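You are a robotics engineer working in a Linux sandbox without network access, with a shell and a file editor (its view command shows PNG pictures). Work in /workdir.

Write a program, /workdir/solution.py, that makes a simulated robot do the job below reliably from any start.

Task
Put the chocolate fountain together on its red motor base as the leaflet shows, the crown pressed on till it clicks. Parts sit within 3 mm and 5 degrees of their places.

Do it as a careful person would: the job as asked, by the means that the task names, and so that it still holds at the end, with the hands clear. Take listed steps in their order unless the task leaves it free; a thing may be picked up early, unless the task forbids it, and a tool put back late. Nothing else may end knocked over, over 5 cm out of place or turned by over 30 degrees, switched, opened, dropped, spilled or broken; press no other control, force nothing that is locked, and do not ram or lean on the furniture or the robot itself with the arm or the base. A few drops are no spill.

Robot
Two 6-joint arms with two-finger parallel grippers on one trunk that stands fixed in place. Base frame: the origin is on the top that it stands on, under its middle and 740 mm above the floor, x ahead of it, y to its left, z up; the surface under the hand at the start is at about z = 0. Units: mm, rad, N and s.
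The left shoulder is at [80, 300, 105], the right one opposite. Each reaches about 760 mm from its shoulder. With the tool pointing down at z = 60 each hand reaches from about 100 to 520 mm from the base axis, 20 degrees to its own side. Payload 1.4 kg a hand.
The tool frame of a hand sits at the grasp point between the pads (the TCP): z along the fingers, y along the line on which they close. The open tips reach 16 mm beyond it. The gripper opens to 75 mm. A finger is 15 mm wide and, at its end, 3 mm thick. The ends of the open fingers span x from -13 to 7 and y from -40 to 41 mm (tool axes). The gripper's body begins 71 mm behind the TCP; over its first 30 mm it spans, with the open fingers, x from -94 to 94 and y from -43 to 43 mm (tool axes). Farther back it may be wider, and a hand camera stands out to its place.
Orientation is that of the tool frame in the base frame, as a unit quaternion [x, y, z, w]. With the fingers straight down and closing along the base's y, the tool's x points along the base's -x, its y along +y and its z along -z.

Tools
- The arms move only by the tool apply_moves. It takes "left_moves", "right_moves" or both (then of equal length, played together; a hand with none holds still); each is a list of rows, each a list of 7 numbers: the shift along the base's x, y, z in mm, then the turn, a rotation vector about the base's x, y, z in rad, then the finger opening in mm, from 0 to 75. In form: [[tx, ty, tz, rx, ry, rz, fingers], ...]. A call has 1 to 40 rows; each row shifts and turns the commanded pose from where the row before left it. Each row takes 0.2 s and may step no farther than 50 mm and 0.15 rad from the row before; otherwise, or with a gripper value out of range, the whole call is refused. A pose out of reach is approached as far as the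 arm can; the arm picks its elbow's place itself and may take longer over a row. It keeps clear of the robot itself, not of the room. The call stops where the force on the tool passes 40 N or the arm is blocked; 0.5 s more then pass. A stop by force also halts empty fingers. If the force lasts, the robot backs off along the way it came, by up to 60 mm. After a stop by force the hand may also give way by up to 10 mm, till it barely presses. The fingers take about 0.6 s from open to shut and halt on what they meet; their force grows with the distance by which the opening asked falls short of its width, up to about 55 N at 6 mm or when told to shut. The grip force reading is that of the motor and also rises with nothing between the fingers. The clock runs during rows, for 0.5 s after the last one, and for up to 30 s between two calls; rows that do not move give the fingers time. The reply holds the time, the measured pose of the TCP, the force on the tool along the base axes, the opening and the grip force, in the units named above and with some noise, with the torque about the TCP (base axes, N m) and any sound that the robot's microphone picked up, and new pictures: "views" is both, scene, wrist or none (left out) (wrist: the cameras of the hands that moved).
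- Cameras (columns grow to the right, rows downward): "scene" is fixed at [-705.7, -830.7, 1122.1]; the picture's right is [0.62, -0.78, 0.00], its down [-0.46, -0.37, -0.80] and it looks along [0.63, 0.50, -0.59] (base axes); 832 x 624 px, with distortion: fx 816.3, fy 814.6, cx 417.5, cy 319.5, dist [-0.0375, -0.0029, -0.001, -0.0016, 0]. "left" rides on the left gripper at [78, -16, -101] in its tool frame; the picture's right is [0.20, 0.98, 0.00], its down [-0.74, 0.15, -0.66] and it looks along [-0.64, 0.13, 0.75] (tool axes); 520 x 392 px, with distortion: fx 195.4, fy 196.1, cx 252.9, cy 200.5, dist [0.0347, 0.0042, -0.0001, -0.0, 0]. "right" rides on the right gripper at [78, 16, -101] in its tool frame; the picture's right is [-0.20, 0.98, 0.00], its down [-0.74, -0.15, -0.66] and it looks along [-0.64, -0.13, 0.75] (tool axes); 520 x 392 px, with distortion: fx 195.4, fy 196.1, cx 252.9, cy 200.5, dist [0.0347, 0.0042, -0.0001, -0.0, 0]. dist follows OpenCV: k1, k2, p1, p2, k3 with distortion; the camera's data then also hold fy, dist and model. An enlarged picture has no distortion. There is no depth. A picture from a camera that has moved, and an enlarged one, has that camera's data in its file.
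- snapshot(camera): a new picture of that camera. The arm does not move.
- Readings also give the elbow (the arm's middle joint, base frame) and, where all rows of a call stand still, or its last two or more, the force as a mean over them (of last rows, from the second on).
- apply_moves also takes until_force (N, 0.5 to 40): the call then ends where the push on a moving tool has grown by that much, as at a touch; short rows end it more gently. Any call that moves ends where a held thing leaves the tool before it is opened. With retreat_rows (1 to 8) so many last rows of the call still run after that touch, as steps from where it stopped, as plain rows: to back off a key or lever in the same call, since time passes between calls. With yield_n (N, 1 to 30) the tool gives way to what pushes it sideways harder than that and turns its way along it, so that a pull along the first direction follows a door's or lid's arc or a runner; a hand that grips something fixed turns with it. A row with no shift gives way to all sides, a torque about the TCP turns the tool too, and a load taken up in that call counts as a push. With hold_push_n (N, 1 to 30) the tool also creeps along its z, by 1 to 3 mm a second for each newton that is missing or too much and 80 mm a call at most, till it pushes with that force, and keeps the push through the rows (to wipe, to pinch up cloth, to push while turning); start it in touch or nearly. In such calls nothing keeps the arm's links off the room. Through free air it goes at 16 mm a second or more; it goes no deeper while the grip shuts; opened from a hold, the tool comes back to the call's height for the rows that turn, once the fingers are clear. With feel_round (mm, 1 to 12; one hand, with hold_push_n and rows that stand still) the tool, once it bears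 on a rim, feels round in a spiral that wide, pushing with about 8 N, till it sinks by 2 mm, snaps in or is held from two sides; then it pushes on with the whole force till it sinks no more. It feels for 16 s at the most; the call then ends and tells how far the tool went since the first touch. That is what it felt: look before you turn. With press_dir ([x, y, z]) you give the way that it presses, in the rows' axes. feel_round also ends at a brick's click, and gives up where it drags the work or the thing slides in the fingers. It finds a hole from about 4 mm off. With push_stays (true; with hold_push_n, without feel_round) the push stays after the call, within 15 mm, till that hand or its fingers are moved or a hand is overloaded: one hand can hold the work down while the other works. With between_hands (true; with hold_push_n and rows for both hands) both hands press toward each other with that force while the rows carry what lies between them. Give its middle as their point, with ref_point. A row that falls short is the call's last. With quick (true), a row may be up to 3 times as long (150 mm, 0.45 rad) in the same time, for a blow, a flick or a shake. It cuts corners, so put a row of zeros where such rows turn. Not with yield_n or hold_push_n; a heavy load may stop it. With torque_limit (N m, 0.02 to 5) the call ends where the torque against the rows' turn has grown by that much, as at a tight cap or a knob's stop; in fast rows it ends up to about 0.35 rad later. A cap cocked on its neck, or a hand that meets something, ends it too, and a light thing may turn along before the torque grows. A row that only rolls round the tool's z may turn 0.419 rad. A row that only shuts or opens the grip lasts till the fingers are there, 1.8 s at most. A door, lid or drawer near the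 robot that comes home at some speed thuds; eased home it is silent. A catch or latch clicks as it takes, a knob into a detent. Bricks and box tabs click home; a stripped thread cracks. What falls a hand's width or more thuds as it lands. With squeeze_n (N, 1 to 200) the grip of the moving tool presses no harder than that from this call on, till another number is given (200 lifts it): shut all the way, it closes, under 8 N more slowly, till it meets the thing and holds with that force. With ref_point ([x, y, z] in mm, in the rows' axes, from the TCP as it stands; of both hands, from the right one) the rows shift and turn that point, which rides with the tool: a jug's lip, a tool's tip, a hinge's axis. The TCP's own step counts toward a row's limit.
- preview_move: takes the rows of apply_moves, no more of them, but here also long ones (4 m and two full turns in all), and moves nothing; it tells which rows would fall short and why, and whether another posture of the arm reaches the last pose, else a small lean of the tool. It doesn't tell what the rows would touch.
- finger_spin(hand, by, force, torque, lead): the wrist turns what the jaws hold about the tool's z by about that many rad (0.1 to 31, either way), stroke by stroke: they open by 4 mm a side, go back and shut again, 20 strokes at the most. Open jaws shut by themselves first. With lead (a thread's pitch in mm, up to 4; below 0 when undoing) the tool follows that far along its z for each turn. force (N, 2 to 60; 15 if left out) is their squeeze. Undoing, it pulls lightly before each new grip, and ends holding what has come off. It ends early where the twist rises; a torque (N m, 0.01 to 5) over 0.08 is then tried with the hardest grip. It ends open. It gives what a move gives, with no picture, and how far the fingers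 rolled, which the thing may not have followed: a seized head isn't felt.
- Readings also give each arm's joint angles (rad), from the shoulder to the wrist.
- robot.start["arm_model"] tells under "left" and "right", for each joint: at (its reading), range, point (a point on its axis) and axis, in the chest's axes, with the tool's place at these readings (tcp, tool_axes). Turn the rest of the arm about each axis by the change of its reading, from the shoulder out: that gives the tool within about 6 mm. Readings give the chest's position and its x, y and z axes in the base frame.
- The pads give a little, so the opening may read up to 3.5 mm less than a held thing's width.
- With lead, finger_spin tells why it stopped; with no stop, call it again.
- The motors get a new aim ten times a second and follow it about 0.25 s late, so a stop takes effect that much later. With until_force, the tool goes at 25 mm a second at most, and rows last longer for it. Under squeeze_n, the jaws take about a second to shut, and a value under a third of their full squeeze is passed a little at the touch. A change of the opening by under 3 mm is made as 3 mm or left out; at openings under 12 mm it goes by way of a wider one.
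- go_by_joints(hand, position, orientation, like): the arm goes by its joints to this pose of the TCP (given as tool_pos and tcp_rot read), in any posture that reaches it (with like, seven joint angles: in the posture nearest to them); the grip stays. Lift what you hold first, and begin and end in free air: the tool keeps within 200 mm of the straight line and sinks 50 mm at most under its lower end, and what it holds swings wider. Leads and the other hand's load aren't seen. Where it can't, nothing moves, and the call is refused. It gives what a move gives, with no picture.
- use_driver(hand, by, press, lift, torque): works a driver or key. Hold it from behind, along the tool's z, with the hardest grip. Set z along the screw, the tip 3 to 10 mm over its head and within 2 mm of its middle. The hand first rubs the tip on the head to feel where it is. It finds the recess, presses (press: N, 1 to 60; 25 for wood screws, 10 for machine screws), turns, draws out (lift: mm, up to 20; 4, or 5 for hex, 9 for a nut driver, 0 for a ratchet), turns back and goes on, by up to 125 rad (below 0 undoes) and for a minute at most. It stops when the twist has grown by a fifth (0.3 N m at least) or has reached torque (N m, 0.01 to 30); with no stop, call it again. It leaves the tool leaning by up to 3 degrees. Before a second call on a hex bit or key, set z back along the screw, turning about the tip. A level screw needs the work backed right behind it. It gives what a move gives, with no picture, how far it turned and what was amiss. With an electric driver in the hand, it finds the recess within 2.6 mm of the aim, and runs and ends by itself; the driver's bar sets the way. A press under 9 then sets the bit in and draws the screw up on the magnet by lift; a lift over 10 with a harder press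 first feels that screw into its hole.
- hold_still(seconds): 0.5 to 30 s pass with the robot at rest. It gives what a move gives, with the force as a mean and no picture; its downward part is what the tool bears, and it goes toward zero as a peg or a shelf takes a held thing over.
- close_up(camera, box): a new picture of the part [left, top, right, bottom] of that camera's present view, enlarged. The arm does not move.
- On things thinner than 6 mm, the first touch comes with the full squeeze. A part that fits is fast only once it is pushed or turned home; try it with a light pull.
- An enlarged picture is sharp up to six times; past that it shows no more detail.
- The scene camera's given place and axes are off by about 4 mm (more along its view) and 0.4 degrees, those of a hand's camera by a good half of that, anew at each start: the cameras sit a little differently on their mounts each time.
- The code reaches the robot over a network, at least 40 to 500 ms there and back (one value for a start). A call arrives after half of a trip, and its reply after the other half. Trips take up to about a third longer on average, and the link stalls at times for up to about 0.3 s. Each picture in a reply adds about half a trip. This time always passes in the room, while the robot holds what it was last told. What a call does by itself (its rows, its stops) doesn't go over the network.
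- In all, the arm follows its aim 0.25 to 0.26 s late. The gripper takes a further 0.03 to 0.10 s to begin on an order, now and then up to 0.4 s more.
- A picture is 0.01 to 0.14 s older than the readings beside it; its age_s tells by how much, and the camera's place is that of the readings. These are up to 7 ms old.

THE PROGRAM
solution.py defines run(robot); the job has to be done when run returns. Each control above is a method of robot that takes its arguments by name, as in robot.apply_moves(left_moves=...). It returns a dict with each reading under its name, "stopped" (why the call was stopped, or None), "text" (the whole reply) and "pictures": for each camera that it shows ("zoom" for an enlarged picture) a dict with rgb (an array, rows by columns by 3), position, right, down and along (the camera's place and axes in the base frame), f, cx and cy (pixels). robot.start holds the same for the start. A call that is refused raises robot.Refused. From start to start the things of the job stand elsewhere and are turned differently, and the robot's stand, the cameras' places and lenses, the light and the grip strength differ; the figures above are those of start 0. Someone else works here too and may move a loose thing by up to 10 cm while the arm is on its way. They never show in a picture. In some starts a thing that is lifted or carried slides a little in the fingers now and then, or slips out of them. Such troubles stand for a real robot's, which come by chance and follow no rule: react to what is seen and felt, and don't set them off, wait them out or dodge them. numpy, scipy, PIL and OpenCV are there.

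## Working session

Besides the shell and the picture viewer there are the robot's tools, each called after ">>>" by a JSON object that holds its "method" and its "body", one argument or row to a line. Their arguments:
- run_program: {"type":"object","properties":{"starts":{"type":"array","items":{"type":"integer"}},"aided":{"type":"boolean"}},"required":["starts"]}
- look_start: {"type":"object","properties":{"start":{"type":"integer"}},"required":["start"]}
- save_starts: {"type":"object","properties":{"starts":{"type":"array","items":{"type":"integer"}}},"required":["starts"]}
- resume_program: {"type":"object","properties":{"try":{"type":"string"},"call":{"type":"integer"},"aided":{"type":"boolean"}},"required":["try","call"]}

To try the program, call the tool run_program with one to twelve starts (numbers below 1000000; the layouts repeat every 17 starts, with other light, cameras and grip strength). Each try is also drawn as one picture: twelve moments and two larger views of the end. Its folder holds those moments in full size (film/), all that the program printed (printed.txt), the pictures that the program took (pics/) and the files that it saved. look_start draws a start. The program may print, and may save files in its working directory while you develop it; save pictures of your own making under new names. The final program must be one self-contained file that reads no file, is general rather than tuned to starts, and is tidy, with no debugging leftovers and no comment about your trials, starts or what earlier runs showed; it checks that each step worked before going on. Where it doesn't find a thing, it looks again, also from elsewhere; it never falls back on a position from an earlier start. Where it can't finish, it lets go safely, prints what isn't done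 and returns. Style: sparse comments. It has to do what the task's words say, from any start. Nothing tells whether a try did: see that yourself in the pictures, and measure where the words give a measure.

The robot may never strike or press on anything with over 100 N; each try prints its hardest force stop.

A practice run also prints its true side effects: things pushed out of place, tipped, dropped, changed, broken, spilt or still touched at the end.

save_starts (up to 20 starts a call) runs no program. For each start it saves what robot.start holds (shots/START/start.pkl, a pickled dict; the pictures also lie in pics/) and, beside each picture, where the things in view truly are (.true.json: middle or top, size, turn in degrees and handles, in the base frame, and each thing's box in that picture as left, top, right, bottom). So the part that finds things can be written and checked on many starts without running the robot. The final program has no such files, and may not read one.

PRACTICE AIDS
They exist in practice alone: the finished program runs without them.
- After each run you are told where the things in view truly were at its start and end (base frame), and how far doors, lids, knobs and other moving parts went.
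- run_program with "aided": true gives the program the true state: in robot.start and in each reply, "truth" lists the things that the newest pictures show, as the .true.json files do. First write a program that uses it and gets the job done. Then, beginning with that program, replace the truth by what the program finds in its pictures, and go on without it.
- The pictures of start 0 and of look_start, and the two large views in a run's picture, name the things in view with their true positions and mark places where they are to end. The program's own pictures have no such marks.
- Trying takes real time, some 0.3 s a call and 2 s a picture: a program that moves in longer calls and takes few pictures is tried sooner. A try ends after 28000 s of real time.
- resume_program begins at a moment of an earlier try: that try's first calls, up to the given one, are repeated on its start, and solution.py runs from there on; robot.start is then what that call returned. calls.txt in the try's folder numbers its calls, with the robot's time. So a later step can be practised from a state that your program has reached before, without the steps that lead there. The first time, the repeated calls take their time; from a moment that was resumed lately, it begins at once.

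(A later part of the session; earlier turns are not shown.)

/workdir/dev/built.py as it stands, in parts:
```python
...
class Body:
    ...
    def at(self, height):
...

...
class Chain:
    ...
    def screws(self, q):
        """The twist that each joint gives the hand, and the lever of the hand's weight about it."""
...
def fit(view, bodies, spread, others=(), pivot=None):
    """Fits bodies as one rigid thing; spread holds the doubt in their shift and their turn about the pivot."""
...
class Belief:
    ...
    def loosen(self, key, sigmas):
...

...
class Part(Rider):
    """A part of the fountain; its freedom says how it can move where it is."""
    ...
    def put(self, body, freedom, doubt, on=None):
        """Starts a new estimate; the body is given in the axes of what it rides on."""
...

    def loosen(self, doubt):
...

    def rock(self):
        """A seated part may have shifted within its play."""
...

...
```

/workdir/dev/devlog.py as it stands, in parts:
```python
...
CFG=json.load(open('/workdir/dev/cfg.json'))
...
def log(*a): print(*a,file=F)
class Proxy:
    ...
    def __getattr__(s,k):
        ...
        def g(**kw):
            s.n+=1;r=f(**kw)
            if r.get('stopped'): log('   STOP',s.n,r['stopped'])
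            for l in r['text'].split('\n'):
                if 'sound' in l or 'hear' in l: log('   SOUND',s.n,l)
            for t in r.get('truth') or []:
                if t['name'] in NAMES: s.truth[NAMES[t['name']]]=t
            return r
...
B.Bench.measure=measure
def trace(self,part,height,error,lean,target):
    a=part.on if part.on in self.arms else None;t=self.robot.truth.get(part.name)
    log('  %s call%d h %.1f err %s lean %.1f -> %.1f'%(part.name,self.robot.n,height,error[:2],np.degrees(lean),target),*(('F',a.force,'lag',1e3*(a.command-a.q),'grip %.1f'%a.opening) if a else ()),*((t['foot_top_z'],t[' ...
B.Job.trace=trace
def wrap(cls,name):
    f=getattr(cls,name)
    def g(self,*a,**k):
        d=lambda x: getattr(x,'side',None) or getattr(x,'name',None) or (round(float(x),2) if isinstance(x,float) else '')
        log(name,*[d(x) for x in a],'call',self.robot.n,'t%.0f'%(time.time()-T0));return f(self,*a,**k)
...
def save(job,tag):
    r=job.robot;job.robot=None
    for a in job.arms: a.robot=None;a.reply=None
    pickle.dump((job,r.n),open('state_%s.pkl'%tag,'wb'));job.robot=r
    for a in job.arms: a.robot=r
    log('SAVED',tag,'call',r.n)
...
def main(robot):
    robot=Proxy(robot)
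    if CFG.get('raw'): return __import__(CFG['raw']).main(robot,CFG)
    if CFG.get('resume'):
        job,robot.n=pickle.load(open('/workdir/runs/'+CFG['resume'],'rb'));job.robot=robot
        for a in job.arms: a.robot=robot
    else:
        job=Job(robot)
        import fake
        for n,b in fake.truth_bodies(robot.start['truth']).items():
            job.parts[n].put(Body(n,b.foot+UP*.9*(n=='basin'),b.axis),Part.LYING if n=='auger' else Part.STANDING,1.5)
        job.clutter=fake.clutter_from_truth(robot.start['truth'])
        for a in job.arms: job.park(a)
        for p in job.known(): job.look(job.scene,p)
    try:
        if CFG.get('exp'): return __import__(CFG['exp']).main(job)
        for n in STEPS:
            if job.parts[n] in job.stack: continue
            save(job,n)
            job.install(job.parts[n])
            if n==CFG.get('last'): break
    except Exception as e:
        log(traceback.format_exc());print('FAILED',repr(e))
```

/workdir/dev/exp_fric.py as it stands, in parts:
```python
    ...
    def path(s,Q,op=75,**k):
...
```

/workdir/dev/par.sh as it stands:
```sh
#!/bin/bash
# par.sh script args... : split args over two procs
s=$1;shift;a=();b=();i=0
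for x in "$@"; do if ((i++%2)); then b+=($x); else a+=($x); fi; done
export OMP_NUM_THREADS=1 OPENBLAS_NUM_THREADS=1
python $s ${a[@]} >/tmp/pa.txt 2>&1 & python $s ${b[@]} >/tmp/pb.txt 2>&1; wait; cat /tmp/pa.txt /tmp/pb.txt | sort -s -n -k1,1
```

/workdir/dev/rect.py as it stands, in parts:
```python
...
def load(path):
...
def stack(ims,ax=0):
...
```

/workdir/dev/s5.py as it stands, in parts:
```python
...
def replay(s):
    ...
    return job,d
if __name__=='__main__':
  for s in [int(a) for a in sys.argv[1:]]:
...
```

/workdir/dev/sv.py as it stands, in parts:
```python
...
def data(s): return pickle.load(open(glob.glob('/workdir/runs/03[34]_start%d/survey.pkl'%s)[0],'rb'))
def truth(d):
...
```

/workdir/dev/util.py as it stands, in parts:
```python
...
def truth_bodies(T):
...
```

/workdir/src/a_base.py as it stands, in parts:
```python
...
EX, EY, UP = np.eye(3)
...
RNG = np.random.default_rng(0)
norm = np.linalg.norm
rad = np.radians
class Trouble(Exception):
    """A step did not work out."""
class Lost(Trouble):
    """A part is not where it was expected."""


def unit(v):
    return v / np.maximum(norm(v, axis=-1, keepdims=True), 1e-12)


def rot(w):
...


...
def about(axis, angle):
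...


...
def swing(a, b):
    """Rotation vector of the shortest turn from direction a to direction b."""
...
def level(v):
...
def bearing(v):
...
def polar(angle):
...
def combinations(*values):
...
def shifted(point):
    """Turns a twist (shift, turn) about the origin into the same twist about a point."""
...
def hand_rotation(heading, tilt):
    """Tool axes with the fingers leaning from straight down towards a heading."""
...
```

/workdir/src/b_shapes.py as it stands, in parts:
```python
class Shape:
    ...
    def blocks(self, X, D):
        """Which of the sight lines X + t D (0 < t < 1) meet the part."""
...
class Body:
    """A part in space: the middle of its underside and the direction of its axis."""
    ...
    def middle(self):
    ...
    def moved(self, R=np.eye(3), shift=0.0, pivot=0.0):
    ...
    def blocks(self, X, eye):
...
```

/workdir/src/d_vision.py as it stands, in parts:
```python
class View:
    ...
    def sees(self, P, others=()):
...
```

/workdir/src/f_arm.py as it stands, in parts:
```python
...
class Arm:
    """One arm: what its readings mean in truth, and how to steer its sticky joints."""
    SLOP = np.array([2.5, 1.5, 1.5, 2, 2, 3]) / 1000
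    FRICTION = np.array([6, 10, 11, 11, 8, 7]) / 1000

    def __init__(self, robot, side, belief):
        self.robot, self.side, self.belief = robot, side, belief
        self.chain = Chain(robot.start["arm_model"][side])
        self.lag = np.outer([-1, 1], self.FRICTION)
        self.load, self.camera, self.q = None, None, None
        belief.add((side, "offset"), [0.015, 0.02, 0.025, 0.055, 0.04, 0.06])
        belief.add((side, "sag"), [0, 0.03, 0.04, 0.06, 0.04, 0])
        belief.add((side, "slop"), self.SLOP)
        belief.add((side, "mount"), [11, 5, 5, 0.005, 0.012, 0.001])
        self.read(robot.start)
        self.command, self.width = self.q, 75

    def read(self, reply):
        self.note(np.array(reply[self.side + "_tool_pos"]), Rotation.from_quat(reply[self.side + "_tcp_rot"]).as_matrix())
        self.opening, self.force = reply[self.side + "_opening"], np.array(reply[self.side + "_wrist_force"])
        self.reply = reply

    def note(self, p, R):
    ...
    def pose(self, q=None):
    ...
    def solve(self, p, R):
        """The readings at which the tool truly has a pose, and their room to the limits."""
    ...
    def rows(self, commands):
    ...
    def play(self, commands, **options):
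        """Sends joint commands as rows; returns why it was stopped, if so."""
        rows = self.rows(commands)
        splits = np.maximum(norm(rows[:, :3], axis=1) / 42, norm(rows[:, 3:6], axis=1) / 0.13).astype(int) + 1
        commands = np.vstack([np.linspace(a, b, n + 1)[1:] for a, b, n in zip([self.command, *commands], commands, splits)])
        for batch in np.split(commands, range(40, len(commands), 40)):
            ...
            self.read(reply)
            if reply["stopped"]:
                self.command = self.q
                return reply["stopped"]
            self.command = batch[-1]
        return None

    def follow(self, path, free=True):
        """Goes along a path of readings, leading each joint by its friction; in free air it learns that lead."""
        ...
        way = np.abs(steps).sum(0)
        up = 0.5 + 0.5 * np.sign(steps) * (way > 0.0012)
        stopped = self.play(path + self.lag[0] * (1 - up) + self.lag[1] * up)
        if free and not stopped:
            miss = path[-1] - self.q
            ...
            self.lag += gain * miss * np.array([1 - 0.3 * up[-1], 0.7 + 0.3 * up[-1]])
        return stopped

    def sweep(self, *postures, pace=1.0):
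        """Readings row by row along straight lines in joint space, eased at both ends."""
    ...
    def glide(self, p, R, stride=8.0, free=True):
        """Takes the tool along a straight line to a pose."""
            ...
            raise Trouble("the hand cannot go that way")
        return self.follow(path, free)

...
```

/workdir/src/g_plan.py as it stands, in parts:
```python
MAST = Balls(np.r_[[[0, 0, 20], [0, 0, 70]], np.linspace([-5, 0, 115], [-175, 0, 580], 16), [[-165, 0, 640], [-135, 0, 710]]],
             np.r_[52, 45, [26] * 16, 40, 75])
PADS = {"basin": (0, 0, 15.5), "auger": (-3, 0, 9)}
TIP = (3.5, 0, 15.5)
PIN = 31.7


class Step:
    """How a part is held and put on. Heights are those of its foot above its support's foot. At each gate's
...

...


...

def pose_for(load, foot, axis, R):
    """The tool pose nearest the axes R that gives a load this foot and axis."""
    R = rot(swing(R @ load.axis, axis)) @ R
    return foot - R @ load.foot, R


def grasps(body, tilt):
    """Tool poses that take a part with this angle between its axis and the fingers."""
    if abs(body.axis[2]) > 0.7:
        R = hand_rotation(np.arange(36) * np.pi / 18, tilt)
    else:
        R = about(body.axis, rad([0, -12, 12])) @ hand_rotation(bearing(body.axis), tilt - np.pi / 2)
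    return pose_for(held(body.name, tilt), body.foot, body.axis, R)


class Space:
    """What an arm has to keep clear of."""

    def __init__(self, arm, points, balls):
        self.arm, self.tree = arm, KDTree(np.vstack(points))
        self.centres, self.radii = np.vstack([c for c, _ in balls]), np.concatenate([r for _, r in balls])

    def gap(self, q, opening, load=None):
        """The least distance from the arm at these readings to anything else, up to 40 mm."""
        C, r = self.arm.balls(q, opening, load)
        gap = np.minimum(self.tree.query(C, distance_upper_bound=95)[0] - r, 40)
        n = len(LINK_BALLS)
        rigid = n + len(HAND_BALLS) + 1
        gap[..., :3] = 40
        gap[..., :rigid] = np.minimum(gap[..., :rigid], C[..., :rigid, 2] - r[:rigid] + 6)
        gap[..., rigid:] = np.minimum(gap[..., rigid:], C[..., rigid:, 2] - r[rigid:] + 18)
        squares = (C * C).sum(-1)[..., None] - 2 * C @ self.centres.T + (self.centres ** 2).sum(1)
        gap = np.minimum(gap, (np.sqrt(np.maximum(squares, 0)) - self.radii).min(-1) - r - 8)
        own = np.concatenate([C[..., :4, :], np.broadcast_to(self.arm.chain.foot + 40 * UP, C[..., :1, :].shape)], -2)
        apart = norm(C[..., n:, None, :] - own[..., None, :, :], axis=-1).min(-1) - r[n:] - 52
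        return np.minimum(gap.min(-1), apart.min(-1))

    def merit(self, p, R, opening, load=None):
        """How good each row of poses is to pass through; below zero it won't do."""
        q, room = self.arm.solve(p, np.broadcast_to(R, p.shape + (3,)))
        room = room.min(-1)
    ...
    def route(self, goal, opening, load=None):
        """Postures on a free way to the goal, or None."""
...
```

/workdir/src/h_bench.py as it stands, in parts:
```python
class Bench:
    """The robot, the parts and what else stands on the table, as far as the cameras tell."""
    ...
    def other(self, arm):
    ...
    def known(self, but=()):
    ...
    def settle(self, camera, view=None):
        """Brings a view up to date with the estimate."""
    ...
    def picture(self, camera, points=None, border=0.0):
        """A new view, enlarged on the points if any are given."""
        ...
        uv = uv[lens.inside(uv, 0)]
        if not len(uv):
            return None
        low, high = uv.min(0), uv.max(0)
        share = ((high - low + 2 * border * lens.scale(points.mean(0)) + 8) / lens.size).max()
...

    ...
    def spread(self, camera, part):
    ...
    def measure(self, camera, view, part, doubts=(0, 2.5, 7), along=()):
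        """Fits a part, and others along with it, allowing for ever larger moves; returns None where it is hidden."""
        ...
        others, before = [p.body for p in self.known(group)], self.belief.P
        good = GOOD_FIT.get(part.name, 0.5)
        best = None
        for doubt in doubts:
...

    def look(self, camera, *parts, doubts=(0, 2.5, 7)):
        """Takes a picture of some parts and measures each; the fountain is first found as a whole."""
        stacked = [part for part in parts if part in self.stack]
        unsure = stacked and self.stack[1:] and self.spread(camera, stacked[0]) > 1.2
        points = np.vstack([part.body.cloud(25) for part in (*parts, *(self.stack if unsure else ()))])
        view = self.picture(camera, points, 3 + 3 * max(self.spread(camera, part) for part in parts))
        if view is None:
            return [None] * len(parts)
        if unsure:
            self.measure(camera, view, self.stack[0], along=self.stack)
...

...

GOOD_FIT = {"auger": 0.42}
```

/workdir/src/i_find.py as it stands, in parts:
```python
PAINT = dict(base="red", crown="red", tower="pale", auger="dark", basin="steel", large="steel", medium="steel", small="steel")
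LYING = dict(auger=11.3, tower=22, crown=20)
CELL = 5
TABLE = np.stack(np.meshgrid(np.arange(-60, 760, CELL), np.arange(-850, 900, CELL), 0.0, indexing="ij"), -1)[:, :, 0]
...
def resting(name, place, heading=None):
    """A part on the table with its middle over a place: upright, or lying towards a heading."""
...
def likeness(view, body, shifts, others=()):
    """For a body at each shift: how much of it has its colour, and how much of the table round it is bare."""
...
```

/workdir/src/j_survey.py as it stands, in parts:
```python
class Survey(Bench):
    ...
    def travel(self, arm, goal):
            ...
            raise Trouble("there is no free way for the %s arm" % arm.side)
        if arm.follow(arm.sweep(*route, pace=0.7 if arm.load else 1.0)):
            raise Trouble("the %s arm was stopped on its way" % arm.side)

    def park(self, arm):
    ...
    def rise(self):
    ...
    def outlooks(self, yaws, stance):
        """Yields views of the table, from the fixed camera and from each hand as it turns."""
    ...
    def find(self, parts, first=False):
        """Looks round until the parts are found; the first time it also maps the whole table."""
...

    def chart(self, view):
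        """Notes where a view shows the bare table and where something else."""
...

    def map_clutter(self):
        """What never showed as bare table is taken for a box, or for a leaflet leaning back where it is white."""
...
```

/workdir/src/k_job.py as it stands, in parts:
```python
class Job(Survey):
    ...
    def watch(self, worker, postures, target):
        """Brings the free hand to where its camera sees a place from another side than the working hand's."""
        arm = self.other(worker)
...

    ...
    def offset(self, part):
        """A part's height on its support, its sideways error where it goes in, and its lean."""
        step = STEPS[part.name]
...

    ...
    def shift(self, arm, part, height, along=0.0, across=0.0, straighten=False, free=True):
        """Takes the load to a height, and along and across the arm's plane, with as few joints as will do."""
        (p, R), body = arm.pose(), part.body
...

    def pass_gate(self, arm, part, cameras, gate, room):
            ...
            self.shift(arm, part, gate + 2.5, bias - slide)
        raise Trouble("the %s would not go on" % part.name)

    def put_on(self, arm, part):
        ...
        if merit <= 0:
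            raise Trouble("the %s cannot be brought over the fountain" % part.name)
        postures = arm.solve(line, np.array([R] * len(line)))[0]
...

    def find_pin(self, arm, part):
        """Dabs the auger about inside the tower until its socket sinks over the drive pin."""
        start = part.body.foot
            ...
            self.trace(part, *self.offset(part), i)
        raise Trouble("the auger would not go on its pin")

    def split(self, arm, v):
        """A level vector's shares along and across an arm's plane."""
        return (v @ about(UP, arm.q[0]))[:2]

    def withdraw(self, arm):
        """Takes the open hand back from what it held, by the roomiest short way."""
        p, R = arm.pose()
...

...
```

```bash
cd /workdir && python - <<'E'
s=open('src/g_plan.py').read()
i,j=s.index("class Step:"),s.index("class Space:")
s=s[:i]+'''def pose_for(load, foot, axis, R):
    """The tool pose nearest the axes R that gives a load this foot and axis."""
    R = rot(swing(R @ load.axis, axis)) @ R
    return foot - R @ load.foot, R


class Grip:
    """How a part is meant to sit in the fingers: pinched at a height where it has a width, its axis tilted to them."""

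    def __init__(self, name, height, width, tilt):
        self.height, self.width, self.open = height, width, min(width + 25, 75)
        axis = np.array([-np.sin(tilt), 0, -np.cos(tilt)])
        self.load = Body(name, PADS.get(name, TIP) - height * axis, axis)

    def poses(self, body):
        if body.axis[2] > 0.7:
            R = hand_rotation(HEADINGS, np.arccos(-self.load.axis[2]))
        else:
            R = about(body.axis, rad([0, -12, 12, -24, 24])) @ hand_rotation(bearing(-self.load.axis[0] * body.axis), 0)
        return pose_for(self.load, body.foot, body.axis, R)


def grips(name, height, width, *tilts):
    return [Grip(name, height, width, tilt) for tilt in rad(tilts)]


class Step:
    """How a part is put on. Heights are those of its foot above its support's foot. At each gate's height the
    part's mouth has to pass an edge, with no more sideways error than the gate allows."""

    def __init__(self, support, hover, gates, seat, holds, mouth=0.0, stop=-1.5, guided=False):
        self.support, self.hover, self.gates, self.seat, self.grips = support, hover, gates, seat, holds
        self.mouth, self.stop, self.guided = mouth, seat + stop, guided
        self.rests = [seat] + [height for height, _ in gates]


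STEPS = {
    "basin": Step("base", 112, [(101, 4), (88, 1.5)], 67, grips("basin", 7, 25.6, 30, 20, 38)),
    "tower": Step("basin", 46, [(33, 4), (19.1, 0.7)], 2.3, grips("tower", 72, 44, 42, 50, 58)),
    "large": Step("tower", 164, [(135.5, 4), (105.2, 2.6), (75.2, 1.2)], 43.5, grips("large", 23, 50, 48, 44, 54),
                  mouth=18.5, guided=True),
    "medium": Step("tower", 164, [(135.5, 2.6), (105.2, 1.2)], 75.7, grips("medium", 23, 45, 42, 48, 35, 54),
                   mouth=18.5, guided=True),
    "small": Step("tower", 164, [(135.5, 0.6)], 105.7, grips("small", 23, 40, 42, 48, 35, 54), mouth=18.5),
    "auger": Step("tower", 166, [(154, 1.8)], 19, grips("auger", 148, 12, 80, 90, 73, 100), stop=3),
    "crown": Step("tower", 188, [(169.4, 2), (154, 0.6)], 144.4, grips("crown", 5, 40, 42, 48, 35)),
}
STEPS["auger"].rests = [19, PIN]
LYING_GRIPS = {"auger": grips("auger", 70, 22, 90, -90, 105, -70), "tower": grips("tower", 138, 34, 70, 58)}


def relay_grips(body):
    if body.axis[2] < 0.7:
        return LYING_GRIPS[body.name]
    usual = STEPS[body.name].grips[0]
    return grips(body.name, usual.height, usual.width, *((40, 55, 28) if body.name == "tower" else (35, 20, 48, 6)))


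'''+s[j:]
s=s.replace("PIN = 31.7\n","PIN = 31.7\nHEADINGS = np.arange(36) * np.pi / 18\n")
open('src/g_plan.py','w').write(s)

s=open('src/i_find.py').read()
s=s.replace("LYING = dict(auger=11.3, tower=22, crown=20)","LYING = dict(auger=11.3, tower=22)")
open('src/i_find.py','w').write(s)

s=open('src/f_arm.py').read()
s=s.replace('''        self.reply = reply
''','''        self.heard += str(reply.get("heard") or "")
''')
s=s.replace("        self.load, self.camera, self.q = None, None, None\n","        self.load, self.camera, self.q, self.heard, self.pinch = None, None, None, \"\", 0\n")
s=s.replace('''        """Sends joint commands as rows; returns why it was stopped, if so."""''','''        """Sends joint commands as rows."""''')
s=s.replace('''            if reply["stopped"]:
                self.command = self.q
                return reply["stopped"]
            self.command = batch[-1]
        return None
''','''            self.command = self.q if reply["stopped"] else batch[-1]
            if self.load and (self.opening < self.pinch - 5 or "left the tool" in (reply["stopped"] or "")):
                part, self.load = self.load, None
                raise Lost(part)
            if reply["stopped"]:
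                raise Trouble("the %s arm was stopped: %s" % (self.side, reply["stopped"]))
''')
s=s.replace('''        stopped = self.play(path + self.lag[0] * (1 - up) + self.lag[1] * up)
        if free and not stopped:''','''        self.play(path + self.lag[0] * (1 - up) + self.lag[1] * up)
        if free:''').replace("        return stopped\n","").replace("        return self.follow(path, free)","        self.follow(path, free)")
s=s.replace('''    FRICTION = np.array([6, 10, 11, 11, 8, 7]) / 1000
''','''    FRICTION = np.array([6, 10, 11, 11, 8, 7]) / 1000
    STIFFNESS = np.array([80, 80, 80, 10, 10, 10]) * 1000
''')
s+='''
    def push(self, rest, point, force):
        """Leans the joints from a resting command so that a point of the hand presses straight down."""
        levers = (self.chain.screws(self.q + self.error(self.q))[0] @ shifted(point).T)[:, 2]
        self.play(np.linspace(self.command, rest - force * levers / self.STIFFNESS, 4)[1:])
'''
open('src/f_arm.py','w').write(s)

s=open('src/a_base.py').read()
s=s.replace('''    """A part is not where it was expected."""
''','''    """A part is not where it was expected."""

    def __init__(self, part):
        super().__init__("the %s is not where it was expected" % part.name)
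        self.part = part
''')
open('src/a_base.py','w').write(s)

s=open('src/j_survey.py').read()
s=s.replace('''        if arm.follow(arm.sweep(*route, pace=0.7 if arm.load else 1.0)):
            raise Trouble("the %s arm was stopped on its way" % arm.side)
''','''        arm.follow(arm.sweep(*route, pace=0.7 if arm.load else 1.0))
''')
s=s.replace('''    def chart(self, view):''','''    def find_fountain(self):
        """Finds the base again, with all that is on it."""
        base = self.stack[0]
        if not self.stack[1:]:
            return self.find([base])
        views = (pair for sweep in self.SWEEPS for pair in self.outlooks(*sweep))
        return any(self.measure(camera, view, base, (0, 10, 50), along=self.stack) for camera, view in views)

    def chart(self, view):''')
open('src/j_survey.py','w').write(s)

s=open('src/h_bench.py').read()
s=s.replace('''GOOD_FIT = {"auger": 0.42}''','').rstrip()+'\n'
s=s.replace("        good = GOOD_FIT.get(part.name, 0.5)\n","        good = 0.43 if part.name in (\"auger\", \"tower\") else 0.5\n")
s=s.replace('''    def look(self, camera, *parts, doubts=(0, 2.5, 7)):
        """Takes a picture of some parts and measures each; the fountain is first found as a whole."""
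''','''    def look(self, camera, *parts, doubts=(0, 2.5, 7), focus=None):
        """Takes a picture of some parts and measures each; the fountain is first found as a whole."""
''')
s=s.replace('''        view = self.picture(camera, points, 3 + 3 * max(self.spread(camera, part) for part in parts))
        if view is None:
            return [None] * len(parts)
''','''        if focus is not None and not unsure:
            points = points[norm(points - focus, axis=1) < 60]
        if not self.settle(camera).sees(points).any():
            return [None] * len(parts)
        view = self.picture(camera, points, 3 + 3 * max(self.spread(camera, part) for part in parts))
''')
s=s.replace('''        if not len(uv):
            return None
''','''        if not len(uv):
            return self.picture(camera)
''')
open('src/h_bench.py','w').write(s)
E
cat > src/k_handle.py <<'E'
class Handler(Survey):
    """Takes parts up, sets them down and moves them to where they are easier to take."""
    SQUEEZE = 30
    APPROACH = np.array([95.0, 45, 0])

    def __init__(self, robot):
        super().__init__(robot)
        self.setbacks, self.borders = 0, None

    def whim(self):
        """After a setback, choices are varied."""
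        return RNG.uniform(0.4, 1) if self.setbacks else 1.0

    def around(self, arm, part):
        """The obstacles for a hand that works on a part."""
        return self.space(arm, [part], self.stack[0].body.foot if part.on else None)

    def best_grasp(self, space, body, grip):
        P, R = grip.poses(body)
        line = np.concatenate([P[:, None] - self.APPROACH[:, None] * R[:, None, :, 2], P[:, None] + 50 * UP], 1)
        merit = space.merit(line, R[:, None], grip.open)
        i = merit.argmax()
        return merit[i], R[i]

    def take(self, arm, part, grip):
        R = self.best_grasp(self.around(arm, part), part.body, grip)[1]
        arm.width = grip.open

        def goal(back):
            body = part.body
            p, axes = pose_for(grip.load, body.foot, body.axis, R)
            return p - back * axes[:, 2], axes

        self.travel(arm, arm.solve(*goal(self.APPROACH[0]))[0])
        for back in (self.APPROACH[1], 15, 0, 0, 0, 0, 0):
            part.loosen(0.5)
            if not self.look(arm.camera, part)[0] and back > 0 and not self.look(self.scene, part, doubts=(0,))[0]:
                raise Lost(part)
            miss = goal(0)[0] - arm.pose()[0]
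            if norm(level(miss)) < 1.8 and abs(miss[2]) < 1.3:
                break
            arm.glide(*goal(back), free=back > 0)
        p, R = arm.pose()
        local, on_table = part.body.moved(R.T, -R.T @ p), part.on is None
        arm.fingers(0, squeeze_n=self.SQUEEZE)
        if abs(arm.opening - grip.width + 1) > 4:
            raise Lost(part)
        pinch, axis = local.at(grip.height) * [1, 0, 1], unit(local.axis * [1, 0, 1])
        part.put(Body(part.name, pinch - grip.height * axis, axis), Part.HELD, 1.5, arm)
        arm.load, arm.grip, arm.pinch = part, grip, arm.opening
        self.weigh(arm)
        if on_table:
            for height in (20, 50):
                arm.glide(p + height * UP, R)
            self.look(arm.camera, part)

    def weigh(self, arm):
        self.belief.loosen((arm.side, "sag"), [0, 0.008, 0.01, 0.015, 0.01, 0])

    def withdraw(self, arm):
        """Takes the open hand back from what it held, by the roomiest short way."""
        p, R = arm.pose()
        ways = np.array([unit(up * UP - back * R[:, 2]) for back, up in ((1, 0), (1, 0.5), (1, 1.5), (0, 1))])
        line = p + ways[:, None] * np.array([[25], [55]])
        q, room = arm.solve(line, np.broadcast_to(R, line.shape + (3,)))
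        gap = self.space(arm).gap(q, arm.width)
        merit = np.minimum(gap, 20).sum(1) + 500 * np.minimum(room.min(1) - 0.04, 0)
        if room[merit.argmax()].min() > 0:
            arm.glide(line[merit.argmax(), -1], R, free=False)

    def let_go(self, arm, body, freedom, on=None):
        arm.load.put(body, freedom, 1.5, on)
        arm.load = None
        arm.fingers(arm.grip.open)
        self.weigh(arm)
        self.withdraw(arm)

    def free_places(self, part, count):
        """Poses for a part on the bare table, well away from everything else."""
        things = KDTree(level(np.vstack([self.clutter, *(p.body.cloud(12) for p in self.known([part]))])))
        places = TABLE[(self.bare > 0) & (TABLE[..., 0] > 100)]
        found = []
        for place in RNG.permutation(places[(places[:, :2] @ self.borders[:, :2].T + self.borders[:, 2] < 0).all(1)])[:3000]:
            body = resting(part.name, place, RNG.uniform(-np.pi, np.pi) if part.name == "auger" else None)
            cloud = level(body.cloud(20))
            inside = (cloud[:, :2] @ self.borders[:, :2].T + self.borders[:, 2] < 0).all() and cloud[:, 0].min() > 80
            if inside and things.query(cloud)[0].min() > 25:
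                found.append(body)
            if len(found) == count:
                break
        return found

    def set_down(self, arm, body):
        part = arm.load
        R = self.best_grasp(self.space(arm), body, arm.grip)[1]
        self.travel(arm, arm.solve(*pose_for(part.local, body.foot + 45 * UP, body.axis, R))[0])
        for height in (15, 5, -1.5):
            part.loosen(0.3)
            for camera in (arm.camera, self.scene):
                self.look(camera, part)
            arm.glide(*pose_for(part.local, body.foot + height * UP, body.axis, R), stride=5, free=height > 10)
        standing = body.axis[2] > 0.7
        self.let_go(arm, resting(part.name, part.body.middle, None if standing else bearing(part.body.axis)),
                    Part.STANDING if standing else Part.LYING)
        self.look(arm.camera, part)

    def put_aside(self, arm):
        """Sets the load down on the table near the hand."""
        space, here = self.space(arm), arm.load.body.middle
        options = [(self.best_grasp(space, body, arm.grip)[0] / (200 + norm(body.middle - here)), body)
                   for body in self.free_places(arm.load, 150)]
        merit, body = max(options, key=lambda option: option[0], default=(0, None))
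        if merit <= 0:
            raise Trouble("there is no room to set the %s down" % arm.load.name)
        self.set_down(arm, body)

    def relay(self, part, finishes):
        """Moves a part to a place where one of the finishes (merit, arm, grip) can take it."""
        spaces = {arm: self.space(arm, [part]) for arm in self.arms}
        starts = [(self.best_grasp(spaces[arm], part.body, grip)[0] * self.whim() * 0.93 ** rank, arm, grip)
                  for arm in self.arms for rank, grip in enumerate(relay_grips(part.body))]
        starts = sorted((s for s in starts if s[0] > 0), key=lambda s: -s[0])[:4]
        best = (0, None, None, None)
        for body in self.free_places(part, 400 if part.name == "auger" else 100) if starts else ():
            then = max((merit * self.best_grasp(spaces[arm], body, grip)[0] for merit, arm, grip in finishes), default=0)
            for merit, arm, grip in starts:
                if merit * then > best[0]:
                    merit *= then * self.best_grasp(spaces[arm], body, grip)[0] / (1 + norm(body.middle - part.body.middle) / 1500)
                    best = max(best, (merit, arm, grip, body), key=lambda option: option[0])
        _, arm, grip, body = best
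        if arm is None:
            raise Trouble("no hand can get at the %s" % part.name)
        self.take(arm, part, grip)
        self.set_down(arm, body)
E
cat > src/l_job.py <<'E'
class Job(Handler):
    """Builds the fountain."""

    def __init__(self, robot):
        super().__init__(robot)
        self.clicked, self.adrift = False, False

    def placings(self, load, R):
        """For each of the tool's axes R: its way down onto the fountain and back."""
        step = STEPS[load.name]
        P, R = pose_for(load, self.parts[step.support].body.foot, UP, R)
        line = P[:, None] + np.outer(np.linspace(step.hover + 12, step.seat, 3), UP)
        return np.concatenate([line, line[:, -1:] - 55 * R[:, None, :, 2]], 1), R

    def best_placing(self, arm, part, load, grip):
        lines, R = self.placings(load, hand_rotation(HEADINGS, np.arccos(-load.axis[2])))
        merit = self.space(arm, [part], self.stack[0].body.foot).merit(lines, R[:, None], grip.open)
        return merit.max(), R[merit.argmax()]

    def finishes(self, part):
        """The arms and grips that can put a part on, with their merits."""
        options = [(self.best_placing(arm, part, grip.load, grip)[0] * 0.9 ** rank * self.whim(), arm, grip)
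                   for arm in self.arms for rank, grip in enumerate(STEPS[part.name].grips)]
        return [option for option in options if option[0] > 0]

    def fetch(self, part):
        """Gets a part into a hand that can put it on, if need be by way of another place."""
        for last in (False, False, True):
            finishes = self.finishes(part)
            upright = part.body.axis[2] > 0.7 or part.name == "auger"
            options = [(merit * self.best_grasp(self.around(arm, part), part.body, grip)[0], arm, grip)
                       for merit, arm, grip in finishes if upright]
            merit, arm, grip = max(options, key=lambda option: option[0], default=(0, None, None))
            if merit > (0 if last or part.on else 0.22 * max(finishes, key=lambda f: f[0], default=[1])[0]):
                self.take(arm, part, grip)
                return arm
            if last or part.on:
                break
            self.relay(part, finishes)
            self.rest()
        raise Trouble("no hand can both take the %s and put it on" % part.name)

    def rest(self):
        for arm in sorted(self.arms, key=lambda arm: norm(level(arm.pose()[0] - self.stack[0].guess.foot))
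                          if self.stack[0].guess else 0):
            self.park(arm)

    def watch(self, worker, postures, target):
        """Brings the free hand to where its camera sees a place from another side than the working hand's."""
        arm = self.other(worker)
        heading, distance, dip = combinations(np.arange(24) * np.pi / 12, [225, 270, 330, 400, 480], rad([12, 25, 40]))
        eyes = target - distance[:, None] * (polar(heading) * np.cos(dip)[:, None] - np.outer(np.sin(dip), UP))
        R = hand_rotation(heading, rad(73) - dip)
        P = eyes - R @ arm.camera.pivot
        merit = self.space(arm, postures=list(postures)).merit(P[:, None], R[:, None], 75)
        own = bearing(-worker.pose(postures[0])[1][:, 1]) + np.pi / 2
        merit *= (0.3 + np.abs(np.sin(heading - own))) * (225 / distance) ** 0.7 * np.cos(dip)
        points = target + np.array([25 * polar(a) + z * UP for a in (0.0, 2.1, 4.2) for z in (-40, -15, 10)])
        blockers = [MAST, *worker.blockers(postures[len(postures) // 3])]
        for i in np.flatnonzero(merit > 0):
            merit[i] *= self.whim() * (1 - np.any([b.blocks(points, eyes[i]) for b in blockers], 0).mean())
        for i in np.argsort(-merit)[:4]:
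            goal = arm.solve(P[i], R[i])[0]
            if merit[i] > 0.01 and self.space(arm).route(goal, 75) is not None:
                arm.width = 75
                self.travel(arm, goal)
                return [arm.camera]
        return []

    def offset(self, part):
        """A part's height on its support, its sideways error where it goes in, and its lean."""
        step = STEPS[part.name]
        body, support = part.body, self.parts[step.support].body
        height = (body.foot - support.foot) @ support.axis
        probe = step.mouth + max(step.gates[-1][0] - height, 0) * (part.name == "auger")
        return height, level(body.at(probe) - support.at(height + probe)), norm(body.axis - support.axis)

    def observe(self, cameras, part, near=False):
        support = self.parts[STEPS[part.name].support]
        part.loosen(0.3)
        support.rock()
        focus = support.body.at(support.body.shape.height) if near and part.name == "auger" else None
        return [self.look(camera, support, part, focus=focus) for camera in cameras]

    def split(self, arm, v):
        """A level vector's shares along and across an arm's plane."""
        return (v @ about(UP, arm.q[0]))[:2]

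    def shift(self, arm, height, along=0.0, across=0.0, straighten=False, free=True):
        """Takes the load to a height, and along and across the arm's plane, with as few joints as will do."""
        (p, R), body, now = arm.pose(), arm.load.body, self.offset(arm.load)[0]
        centre, ahead = body.at(STEPS[body.name].mouth), polar(arm.q[0])
        side, lean = np.cross(UP, ahead), swing(body.axis, UP)
        turn = about(UP, across / ((centre - arm.chain.foot) @ ahead)) @ rot(lean if straighten else side * (lean @ side))
        goal = centre + along * ahead + across * side + (height - now) * UP
        arm.glide(goal + turn @ (p - centre), turn @ R, stride=5, free=free)

    def pass_gate(self, arm, cameras, gate, room):
        """Lines the load up just above an edge and lowers it past; returns whether it got through."""
        part, step = arm.load, STEPS[arm.load.name]
        bias, misses, tries = -0.4, 0, 0
        for i in range(60):
            self.observe(cameras, part, i % 4 > 0)
            height, error, lean = self.offset(part)
            if height < gate - 3:
                return True
            along, across = self.split(arm, error) - [bias, 0]
            allowed = (0.55 * room + 0.04 * misses) * (1 + 0.1 * tries)
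            upright = norm(level(part.body.axis)) < 0.02 + 0.002 * tries
            self.trace(part, gate)
            if height > gate + 3 + 3 * room or abs(across) > allowed or abs(along) > allowed + 0.4 or not upright:
                self.shift(arm, max(gate + 2.5, height - 30), -along, -across * (abs(across) > allowed), not upright)
                tries += 1
                continue
            self.shift(arm, gate - 7, free=False)
            height, error, _ = self.offset(part)
            self.trace(part, -gate)
            if height < gate - 3:
                self.observe(cameras, part, True)
                height, error, _ = self.offset(part)
            if height < gate - 3:
                return True
            if step.guided and gate == step.gates[-1][0]:
                return False
            slide = self.split(arm, error)[0]
            misses, tries = misses + 1, 0
            bias = -np.sign(slide) * (0.9, 0.3, 1.4, -0.3)[misses % 4 - 1]
            self.shift(arm, gate + 2.5, bias - slide)
        raise Trouble("the %s would not go on" % part.name)

    def find_pin(self, arm, cameras):
        """Dabs the auger about inside the tower until its socket sinks over the drive pin."""
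        part = arm.load
        for i in range(90):
            if i % 6 == 0:
                self.observe(cameras, part)
            aim = self.stack[0].body.foot + 0.6 * np.sqrt(i % 30) * polar(2.4 * i)
            askew = norm(level(part.body.axis)) > 0.012
            self.shift(arm, PIN + 3, *self.split(arm, aim - part.body.foot), askew, free=False)
            self.shift(arm, PIN - 8, free=False)
            self.trace(part, i)
            if self.offset(part)[0] < PIN - 4:
                self.observe(cameras, part)
                if self.offset(part)[0] < PIN - 3.5:
                    return
        raise Trouble("the auger would not go on its pin")

    def threaded(self, part):
        height, error, _ = self.offset(part)
        return norm(error) < 12 and height < STEPS[part.name].hover + 5

    def put_on(self, arm):
        part, step = arm.load, STEPS[arm.load.name]
        support, R, threaded = self.parts[step.support], arm.pose()[1], self.threaded(part)
        if not threaded:
            merit, R = self.best_placing(arm, part, part.local, arm.grip)
            if merit <= 0:
                raise Trouble("the %s cannot be brought over the fountain" % part.name)
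        lines, R = self.placings(part.local, R[None])
        postures = arm.solve(lines[0], np.repeat(R, lines.shape[1], 0))[0]
        if not threaded:
            self.travel(arm, postures[0])
        cameras = self.watch(arm, postures, support.body.at(step.gates[0][0] + step.mouth)) + [arm.camera, self.scene]
        if not any(found[0] for _ in range(2) for found in self.observe(cameras, part)):
            raise Lost(self.stack[0])
        if not threaded:
            arm.glide(*pose_for(part.local, support.body.at(step.hover), UP, R[0]))
        if all(self.pass_gate(arm, cameras, *gate) for gate in step.gates):
            while self.offset(part)[0] > step.stop + 45:
                self.shift(arm, self.offset(part)[0] - 30)
                self.observe(cameras, part)
                height, error, _ = self.offset(part)
                self.trace(part, 1)
                self.shift(arm, height - 5, *self.split(arm, -error), norm(level(part.body.axis)) > 0.015)
            if part.name == "auger":
                self.checkpoint("pin")
                self.find_pin(arm, cameras)
            self.shift(arm, step.stop, free=False)
        self.trace(part, 0)
        return cameras

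    def press(self, arm):
        """Presses the crown down harder and harder until it clicks."""
        self.checkpoint("press")
        arm.fingers(0, squeeze_n=200)
        rest = arm.command
        for force in (4, 8, 12, 16, 20, 24, 28, 31, 34, 37):
            if not self.snapped(arm):
                arm.push(rest, arm.load.body.middle, force)
                self.trace(arm.load, force)
        arm.push(rest, arm.load.body.middle, 0)

    def snapped(self, arm):
        self.clicked = self.clicked or "snap" in arm.heard or "click" in arm.heard
        return self.clicked

    def inspect(self, part, cameras):
        """Looks how a part rests on the fountain; tells whether it is in its place."""
        step, support = STEPS[part.name], self.parts[STEPS[part.name].support]
        part.guess = None
        support.rock()
        for camera in cameras:
            self.look(camera, support)
        choices = [Body(part.name, support.body.at(height), support.body.axis) for height in step.rests]
        points = np.vstack([body.cloud(25) for body in choices[:1] + choices[-1:]])
        views = [(camera, self.picture(camera, points, 12)) for camera in cameras if self.settle(camera).sees(points).any()]
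        others, scores = [p.body for p in self.known()], np.zeros(len(choices))
        for camera, view in views:
            for i, body in enumerate(choices):
                match = fit(view, [body], [2, 2, 2, 0.04, 0.04, 0.04], others)
                paint = likeness(view, match.bodies[0], np.zeros((1, 3)), others)[0][0] if part.name == "crown" else 1
                scores[i] += max(match.score * min(paint / 0.3, 1) - 0.4, -0.05) * (match.count >= 30)
        self.note(part.name, scores)
        if scores.max() < 0.12:
            return False
        part.put(Body(part.name, step.rests[scores.argmax()] * UP), Part.ASKEW, 1.5, support)
        for camera, view in views:
            self.measure(camera, view, part, (0, 2.5))
        self.trace(part, -1)
        height, error, lean = self.offset(part)
        if abs(height - step.seat) > 2.6 or norm(error) > 3 or lean > 0.075:
            return False
        part.put(Body(part.name, step.seat * UP), Part.SEATED, 1.5, support)
        for camera, view in views:
            self.measure(camera, view, part, (0,))
        return True

    def search(self, part):
        """Looks for a part on the fountain, then on the table; tells whether it is in its place."""
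        step, foot = STEPS[part.name], self.stack[0].body.foot
        idle = max(self.arms, key=lambda arm: abs(norm(arm.chain.foot - foot) - 480))
        cameras = self.watch(idle, [idle.q], self.parts[step.support].body.at(step.gates[-1][0] + step.mouth))
        if self.inspect(part, cameras + [self.scene]):
            return True
        if not part.guess and not self.find([part]):
            raise Trouble("the %s is nowhere to be seen" % part.name)
        return False

    def attempt(self, part):
        """One go at a part; tells whether it is then in its place."""
        step = STEPS[part.name]
        if self.adrift and not self.find_fountain():
            raise Trouble("the motor base is nowhere to be seen")
        self.adrift = False
        if part.guess and not part.on and self.look(self.scene, part)[0] is False:
            part.guess = None
        if not part.guess and self.search(part) and (part.name != "crown" or self.clicked):
            return True
        self.rest()
        arm = self.fetch(part)
        arm.heard = ""
        cameras = self.put_on(arm)
        if part.name == "crown":
            self.press(arm)
        self.let_go(arm, Body(part.name, step.seat * UP), Part.SEATED, self.parts[step.support])
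        return self.inspect(part, cameras) and (part.name != "crown" or self.snapped(arm))

    def recover(self, trouble):
        """Empties the hands and takes them out of the way."""
        self.setbacks += 1
        if isinstance(trouble, Lost):
            if trouble.part is self.stack[0]:
                self.adrift = True
            else:
                trouble.part.guess = None
        for arm in self.arms:
            part = arm.load
            if part and self.threaded(part):
                step, height = STEPS[part.name], self.offset(part)[0]
                if height < step.rests[-1] + 3:
                    self.snapped(arm)
                    self.let_go(arm, Body(part.name, height * UP), Part.ASKEW, self.parts[step.support])
                    part.guess = None
                else:
                    self.shift(arm, step.hover + 12, free=False)
            if arm.load:
                self.put_aside(arm)
            elif arm.width < 75:
                arm.fingers(max(arm.width, arm.grip.open))
                self.withdraw(arm)
                arm.width = 75
        self.rest()

    def install(self, part):
        self.setbacks, trouble = 0, None
        for _ in range(12):
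            try:
                if trouble:
                    self.recover(trouble)
                    trouble = None
                if self.attempt(part):
                    break
                trouble = Trouble("the %s does not sit right" % part.name)
            except Trouble as new:
                trouble = new
            self.note("TROUBLE", trouble)
        else:
            raise trouble
        self.stack.append(part)
        self.rest()

    def survey(self):
        self.rise()
        self.find(list(self.parts.values()), first=True)
        corners = [arm.chain.foot for arm in self.arms] + [point for part in self.known() for point in part.body.cloud(25)]
        self.borders = ConvexHull(np.array(corners)[:, :2]).equations
        self.adrift = not self.stack[0].guess

    def trace(self, *a):
        pass

    def note(self, *a):
        pass

    def checkpoint(self, tag):
        pass
E
rm src/k_job.py
python - <<'E'
s=open('/workdir/src/f_arm.py').read()
s=s.replace('''self.load, self.camera, self.q, self.heard, self.pinch = None, None, None, "", 0''','''self.load = self.grip = self.camera = self.q = None
        self.heard, self.pinch = "", 0''')
open('/workdir/src/f_arm.py','w').write(s)
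s=open('/workdir/src/k_handle.py').read()
s=s.replace("        arm.width = grip.open\n","        arm.grip, arm.width = grip, grip.open\n").replace("arm.load, arm.grip, arm.pinch = part, grip, arm.opening","arm.load, arm.pinch = part, arm.opening")
open('/workdir/src/k_handle.py','w').write(s)
s=open('/workdir/dev/devlog.py').read()
s=s.replace('''def trace(self,part,height,error,lean,target):
''','''def trace(self,part,target):
    height,error,lean=self.offset(part)
    if part.on in self.arms: error=self.split(part.on,error)
''').replace("B.Job.trace=trace","B.Job.trace=trace\nB.Job.note=lambda self,*a: log('NOTE',*[np.round(x,2).tolist() if isinstance(x,np.ndarray) else x for x in a],'call',self.robot.n)")
s=s.replace("            for l in r['text'].split('\\n'):\n                if 'sound' in l or 'hear' in l: log('   SOUND',s.n,l)\n","            if r.get('heard'): log('   SOUND',s.n,r['heard'])\n")
s=s.replace("a.robot=None;a.reply=None","a.robot=None")
i,j=s.index("        import fake"),s.index("    try:\n        if CFG.get('exp')")
s=s[:i]+"        job.survey()\n        log('FOUND',*['%s %s'%(p.name,p.body.middle[:2].round()) for p in job.known()],'call',robot.n)\n"+s[j:]
s=s.replace("            if n==CFG.get('last'): break\n","            if n==CFG.get('last'): break\n        print('DONE')\n")
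s=s.replace("(round(float(x),2) if isinstance(x,float) else '')","(round(float(x),2) if isinstance(x,float) else '%.0f'%np.degrees(np.arctan2(-x.load.axis[0],-x.load.axis[2])) if isinstance(x,Grip) else '')")
open('/workdir/dev/devlog.py','w').write(s)
E
cat > dev/dry.py <<'E'
from s5 import *
import traceback,os
def fingers(self,width,**k):
    self.width=width;self.opening=width or self.grip.width-1
def dry(s):
    f='/workdir/shots/job%d.pkl'%s
    job,d=replay(s) if not os.path.exists(f) else (None,data(s))
    if job: pickle.dump((job.bare,job.seen,job.white),open(f,'wb'))
    job=Job(type('R',(),dict(start=d['start'])));job.bare,job.seen,job.white=pickle.load(open(f,'rb'))
    for n,b in truth_bodies(truth(d)).items(): job.parts[n].put(resting(n,b.middle,bearing(b.axis) if n=='auger' else None),Part.LYING if n=='auger' else Part.STANDING,1.5)
    job.map_clutter();job.out=[];return job
def patch():
    Arm.follow=nofollow;Arm.fingers=fingers;Arm.push=lambda self,*a: setattr(self,'heard','snap')
    Bench.look=lambda self,cam,*parts,**k:[True]*len(parts)
    Job.find=lambda *a,**k:True
    Job.inspect=lambda *a:True
    def pg(self,arm,cams,gate,room): self.shift(arm,gate-7);return True
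    Job.pass_gate=pg
    _take=Job.take
    def take(self,arm,part,grip):
        m=self.best_grasp(self.around(arm,part),part.body,grip)[0]
        self.out.append('%s:%s%.0f(%.1f)'%(part.name[:3],arm.side[0],np.degrees(np.arctan2(-grip.load.axis[0],-grip.load.axis[2])),m));_take(self,arm,part,grip)
    Job.take=take
    _watch=Job.watch
    def watch(self,w,p,t):
        c=_watch(self,w,p,t);self.out[-1]+='/%d'%norm(c[0].aim().eye-t) if c else '/-';return c
    Job.watch=watch
    _sd=Job.set_down
    def sd(self,arm,body): self.out[-1]+='>';_sd(self,arm,body)
    Job.set_down=sd
    Job.note=lambda self,*a: self.out.append('[%s]'%a[1]) if '[%s]'%a[1] not in self.out else 0
if __name__=='__main__':
  jobs=[(int(s),dry(int(s))) for s in sys.argv[1:]];patch()
  for s,job in jobs:
    t0=time.time()
    try:
        job.survey();job.rest()
        for n in STEPS: job.install(job.parts[n])
    except Exception as e:
        job.out.append(repr(e)+' '+'>'.join(f.name for f in traceback.extract_tb(e.__traceback__)[1:]))
    print(s,' '.join(job.out),'%.0fs'%(time.time()-t0),flush=True)
E
dev/par.sh dev/dry.py $(seq 17 33) | cut -c1-330
```

```text
17 bas:l20(0.8)/270 tow:r50(1.0)/225 lar:l48(1.0)/270 med:l48(1.0)/270 sma:l42(0.8)/270 aug:l-90(0.5)> aug:l80(0.7)/225 cro:r35(0.9)> cro:l42(0.9)/270 10s
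18 bas:l30(0.9)/330 tow:l42(0.7)/270 lar:l48(0.9)/400 med:l35(0.6)/400 sma:l42(1.0)/400 [no hand can get at the auger] Trouble('no hand can get at the auger') install>install>attempt>fetch>relay 4s
19 bas:l20(0.8)/270 tow:l42(1.0)/225 lar:l48(0.8)/269 med:l42(1.0)/269 sma:l42(0.9)/269 aug:l90(0.5)> aug:l80(0.7)/269 cro:l42(0.9)/269 7s
20 bas:l20(0.8)/270 tow:r42(1.0)/225 lar:l44(0.7)/225 med:r42(0.8)/224 sma:r42(1.0)/225 aug:l80(0.5)/225 cro:r42(0.9)/225 3s
21 bas:l30(0.9)/269 tow:r50(1.0)/225 lar:l48(1.0)/225 med:l48(1.0)/225 sma:r54(0.7)/- aug:l73(0.5)/224 cro:l42(0.9)/270 3s
22 bas:l30(0.8)/270 tow:l42(0.9)/225 lar:l48(0.9)/225 med:l42(1.0)/225 sma:l42(1.0)/270 aug:l-70(0.6)> aug:r90(0.7)/225 cro:l42(0.6)/269 6s
23 bas:l30(0.8)/269 tow:r58(0.9)/225 lar:r35(0.9)> lar:l48(0.8)/225 med:l42(1.0)/225 sma:l42(1.0)/269 aug:l80(0.5)/225 cro:l42(0.9)/270 5s
24 bas:r30(0.9)/270 tow:r42(0.9)/224 lar:r48(0.7)/225 med:l48(0.8)/225 sma:r42(1.0)/225 aug:l90(0.5)/225 cro:r20(0.2)> cro:r42(0.8)/225 6s
25 bas:l30(0.8)/270 tow:r58(0.9)/225 lar:l48(0.9)/270 med:l42(1.0)/270 sma:l42(1.0)/270 aug:l90(0.4)> aug:l90(0.8)/224 cro:l42(0.8)/270 6s
26 bas:l20(0.8)/269 tow:r42(1.0)/225 lar:l48(0.8)/225 med:l42(1.0)/225 sma:l42(1.0)/225 aug:l90(0.7)> aug:l90(0.8)/225 cro:r48(0.4)/225 9s
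27 bas:l20(0.9)/270 tow:r42(0.7)/- lar:r54(0.7)/- med:r54(0.6)/- sma:r54(0.7)/- aug:l90(0.7)> aug:r80(0.7)/- [no hand can get at the crown] Trouble('no hand can get at the crown') install>install>attempt>fetch>relay 6s
28 bas:l20(0.8)/270 tow:r50(1.0)/- lar:l44(0.7)/270 med:l42(1.0)/225 sma:r35(0.9)> sma:l35(1.0)/224 aug:l90(0.6)> aug:r80(0.7)/- cro:l42(0.6)/225 6s
29 bas:l20(0.8)/270 tow:r42(1.0)/270 lar:l48(0.8)/270 med:l42(0.9)/224 sma:l42(1.0)/270 aug:l90(0.4)/224 cro:l42(0.7)/270 3s
30 bas:r30(0.8)/270 tow:r42(1.0)/224 lar:l20(0.9)> lar:r48(1.0)/225 med:r20(0.9)> med:r42(1.0)/225 sma:r42(0.9)/225 aug:l90(0.5)/225 cro:r42(0.3)/270 10s
31 bas:l20(0.9)/270 tow:l42(0.8)/225 lar:l44(0.9)/270 med:l42(0.9)/270 sma:l42(1.0)/225 aug:l-70(0.7)> aug:r90(0.7)/- cro:l42(0.9)/270 4s
32 bas:l30(0.8)/270 tow:r42(1.0)/270 lar:l48(0.9)/270 med:l42(1.0)/225 sma:l42(1.0)/270 aug:l-90(0.5)> aug:l80(0.7)/225 cro:l42(0.8)/270 8s
33 bas:r30(0.9)/270 tow:r42(0.4)/224 lar:r6(0.5)> lar:l48(0.7)/225 med:r42(1.0)/225 sma:r42(0.8)/225 aug:l90(0.6)/224 cro:r42(0.7)/225 7s
```

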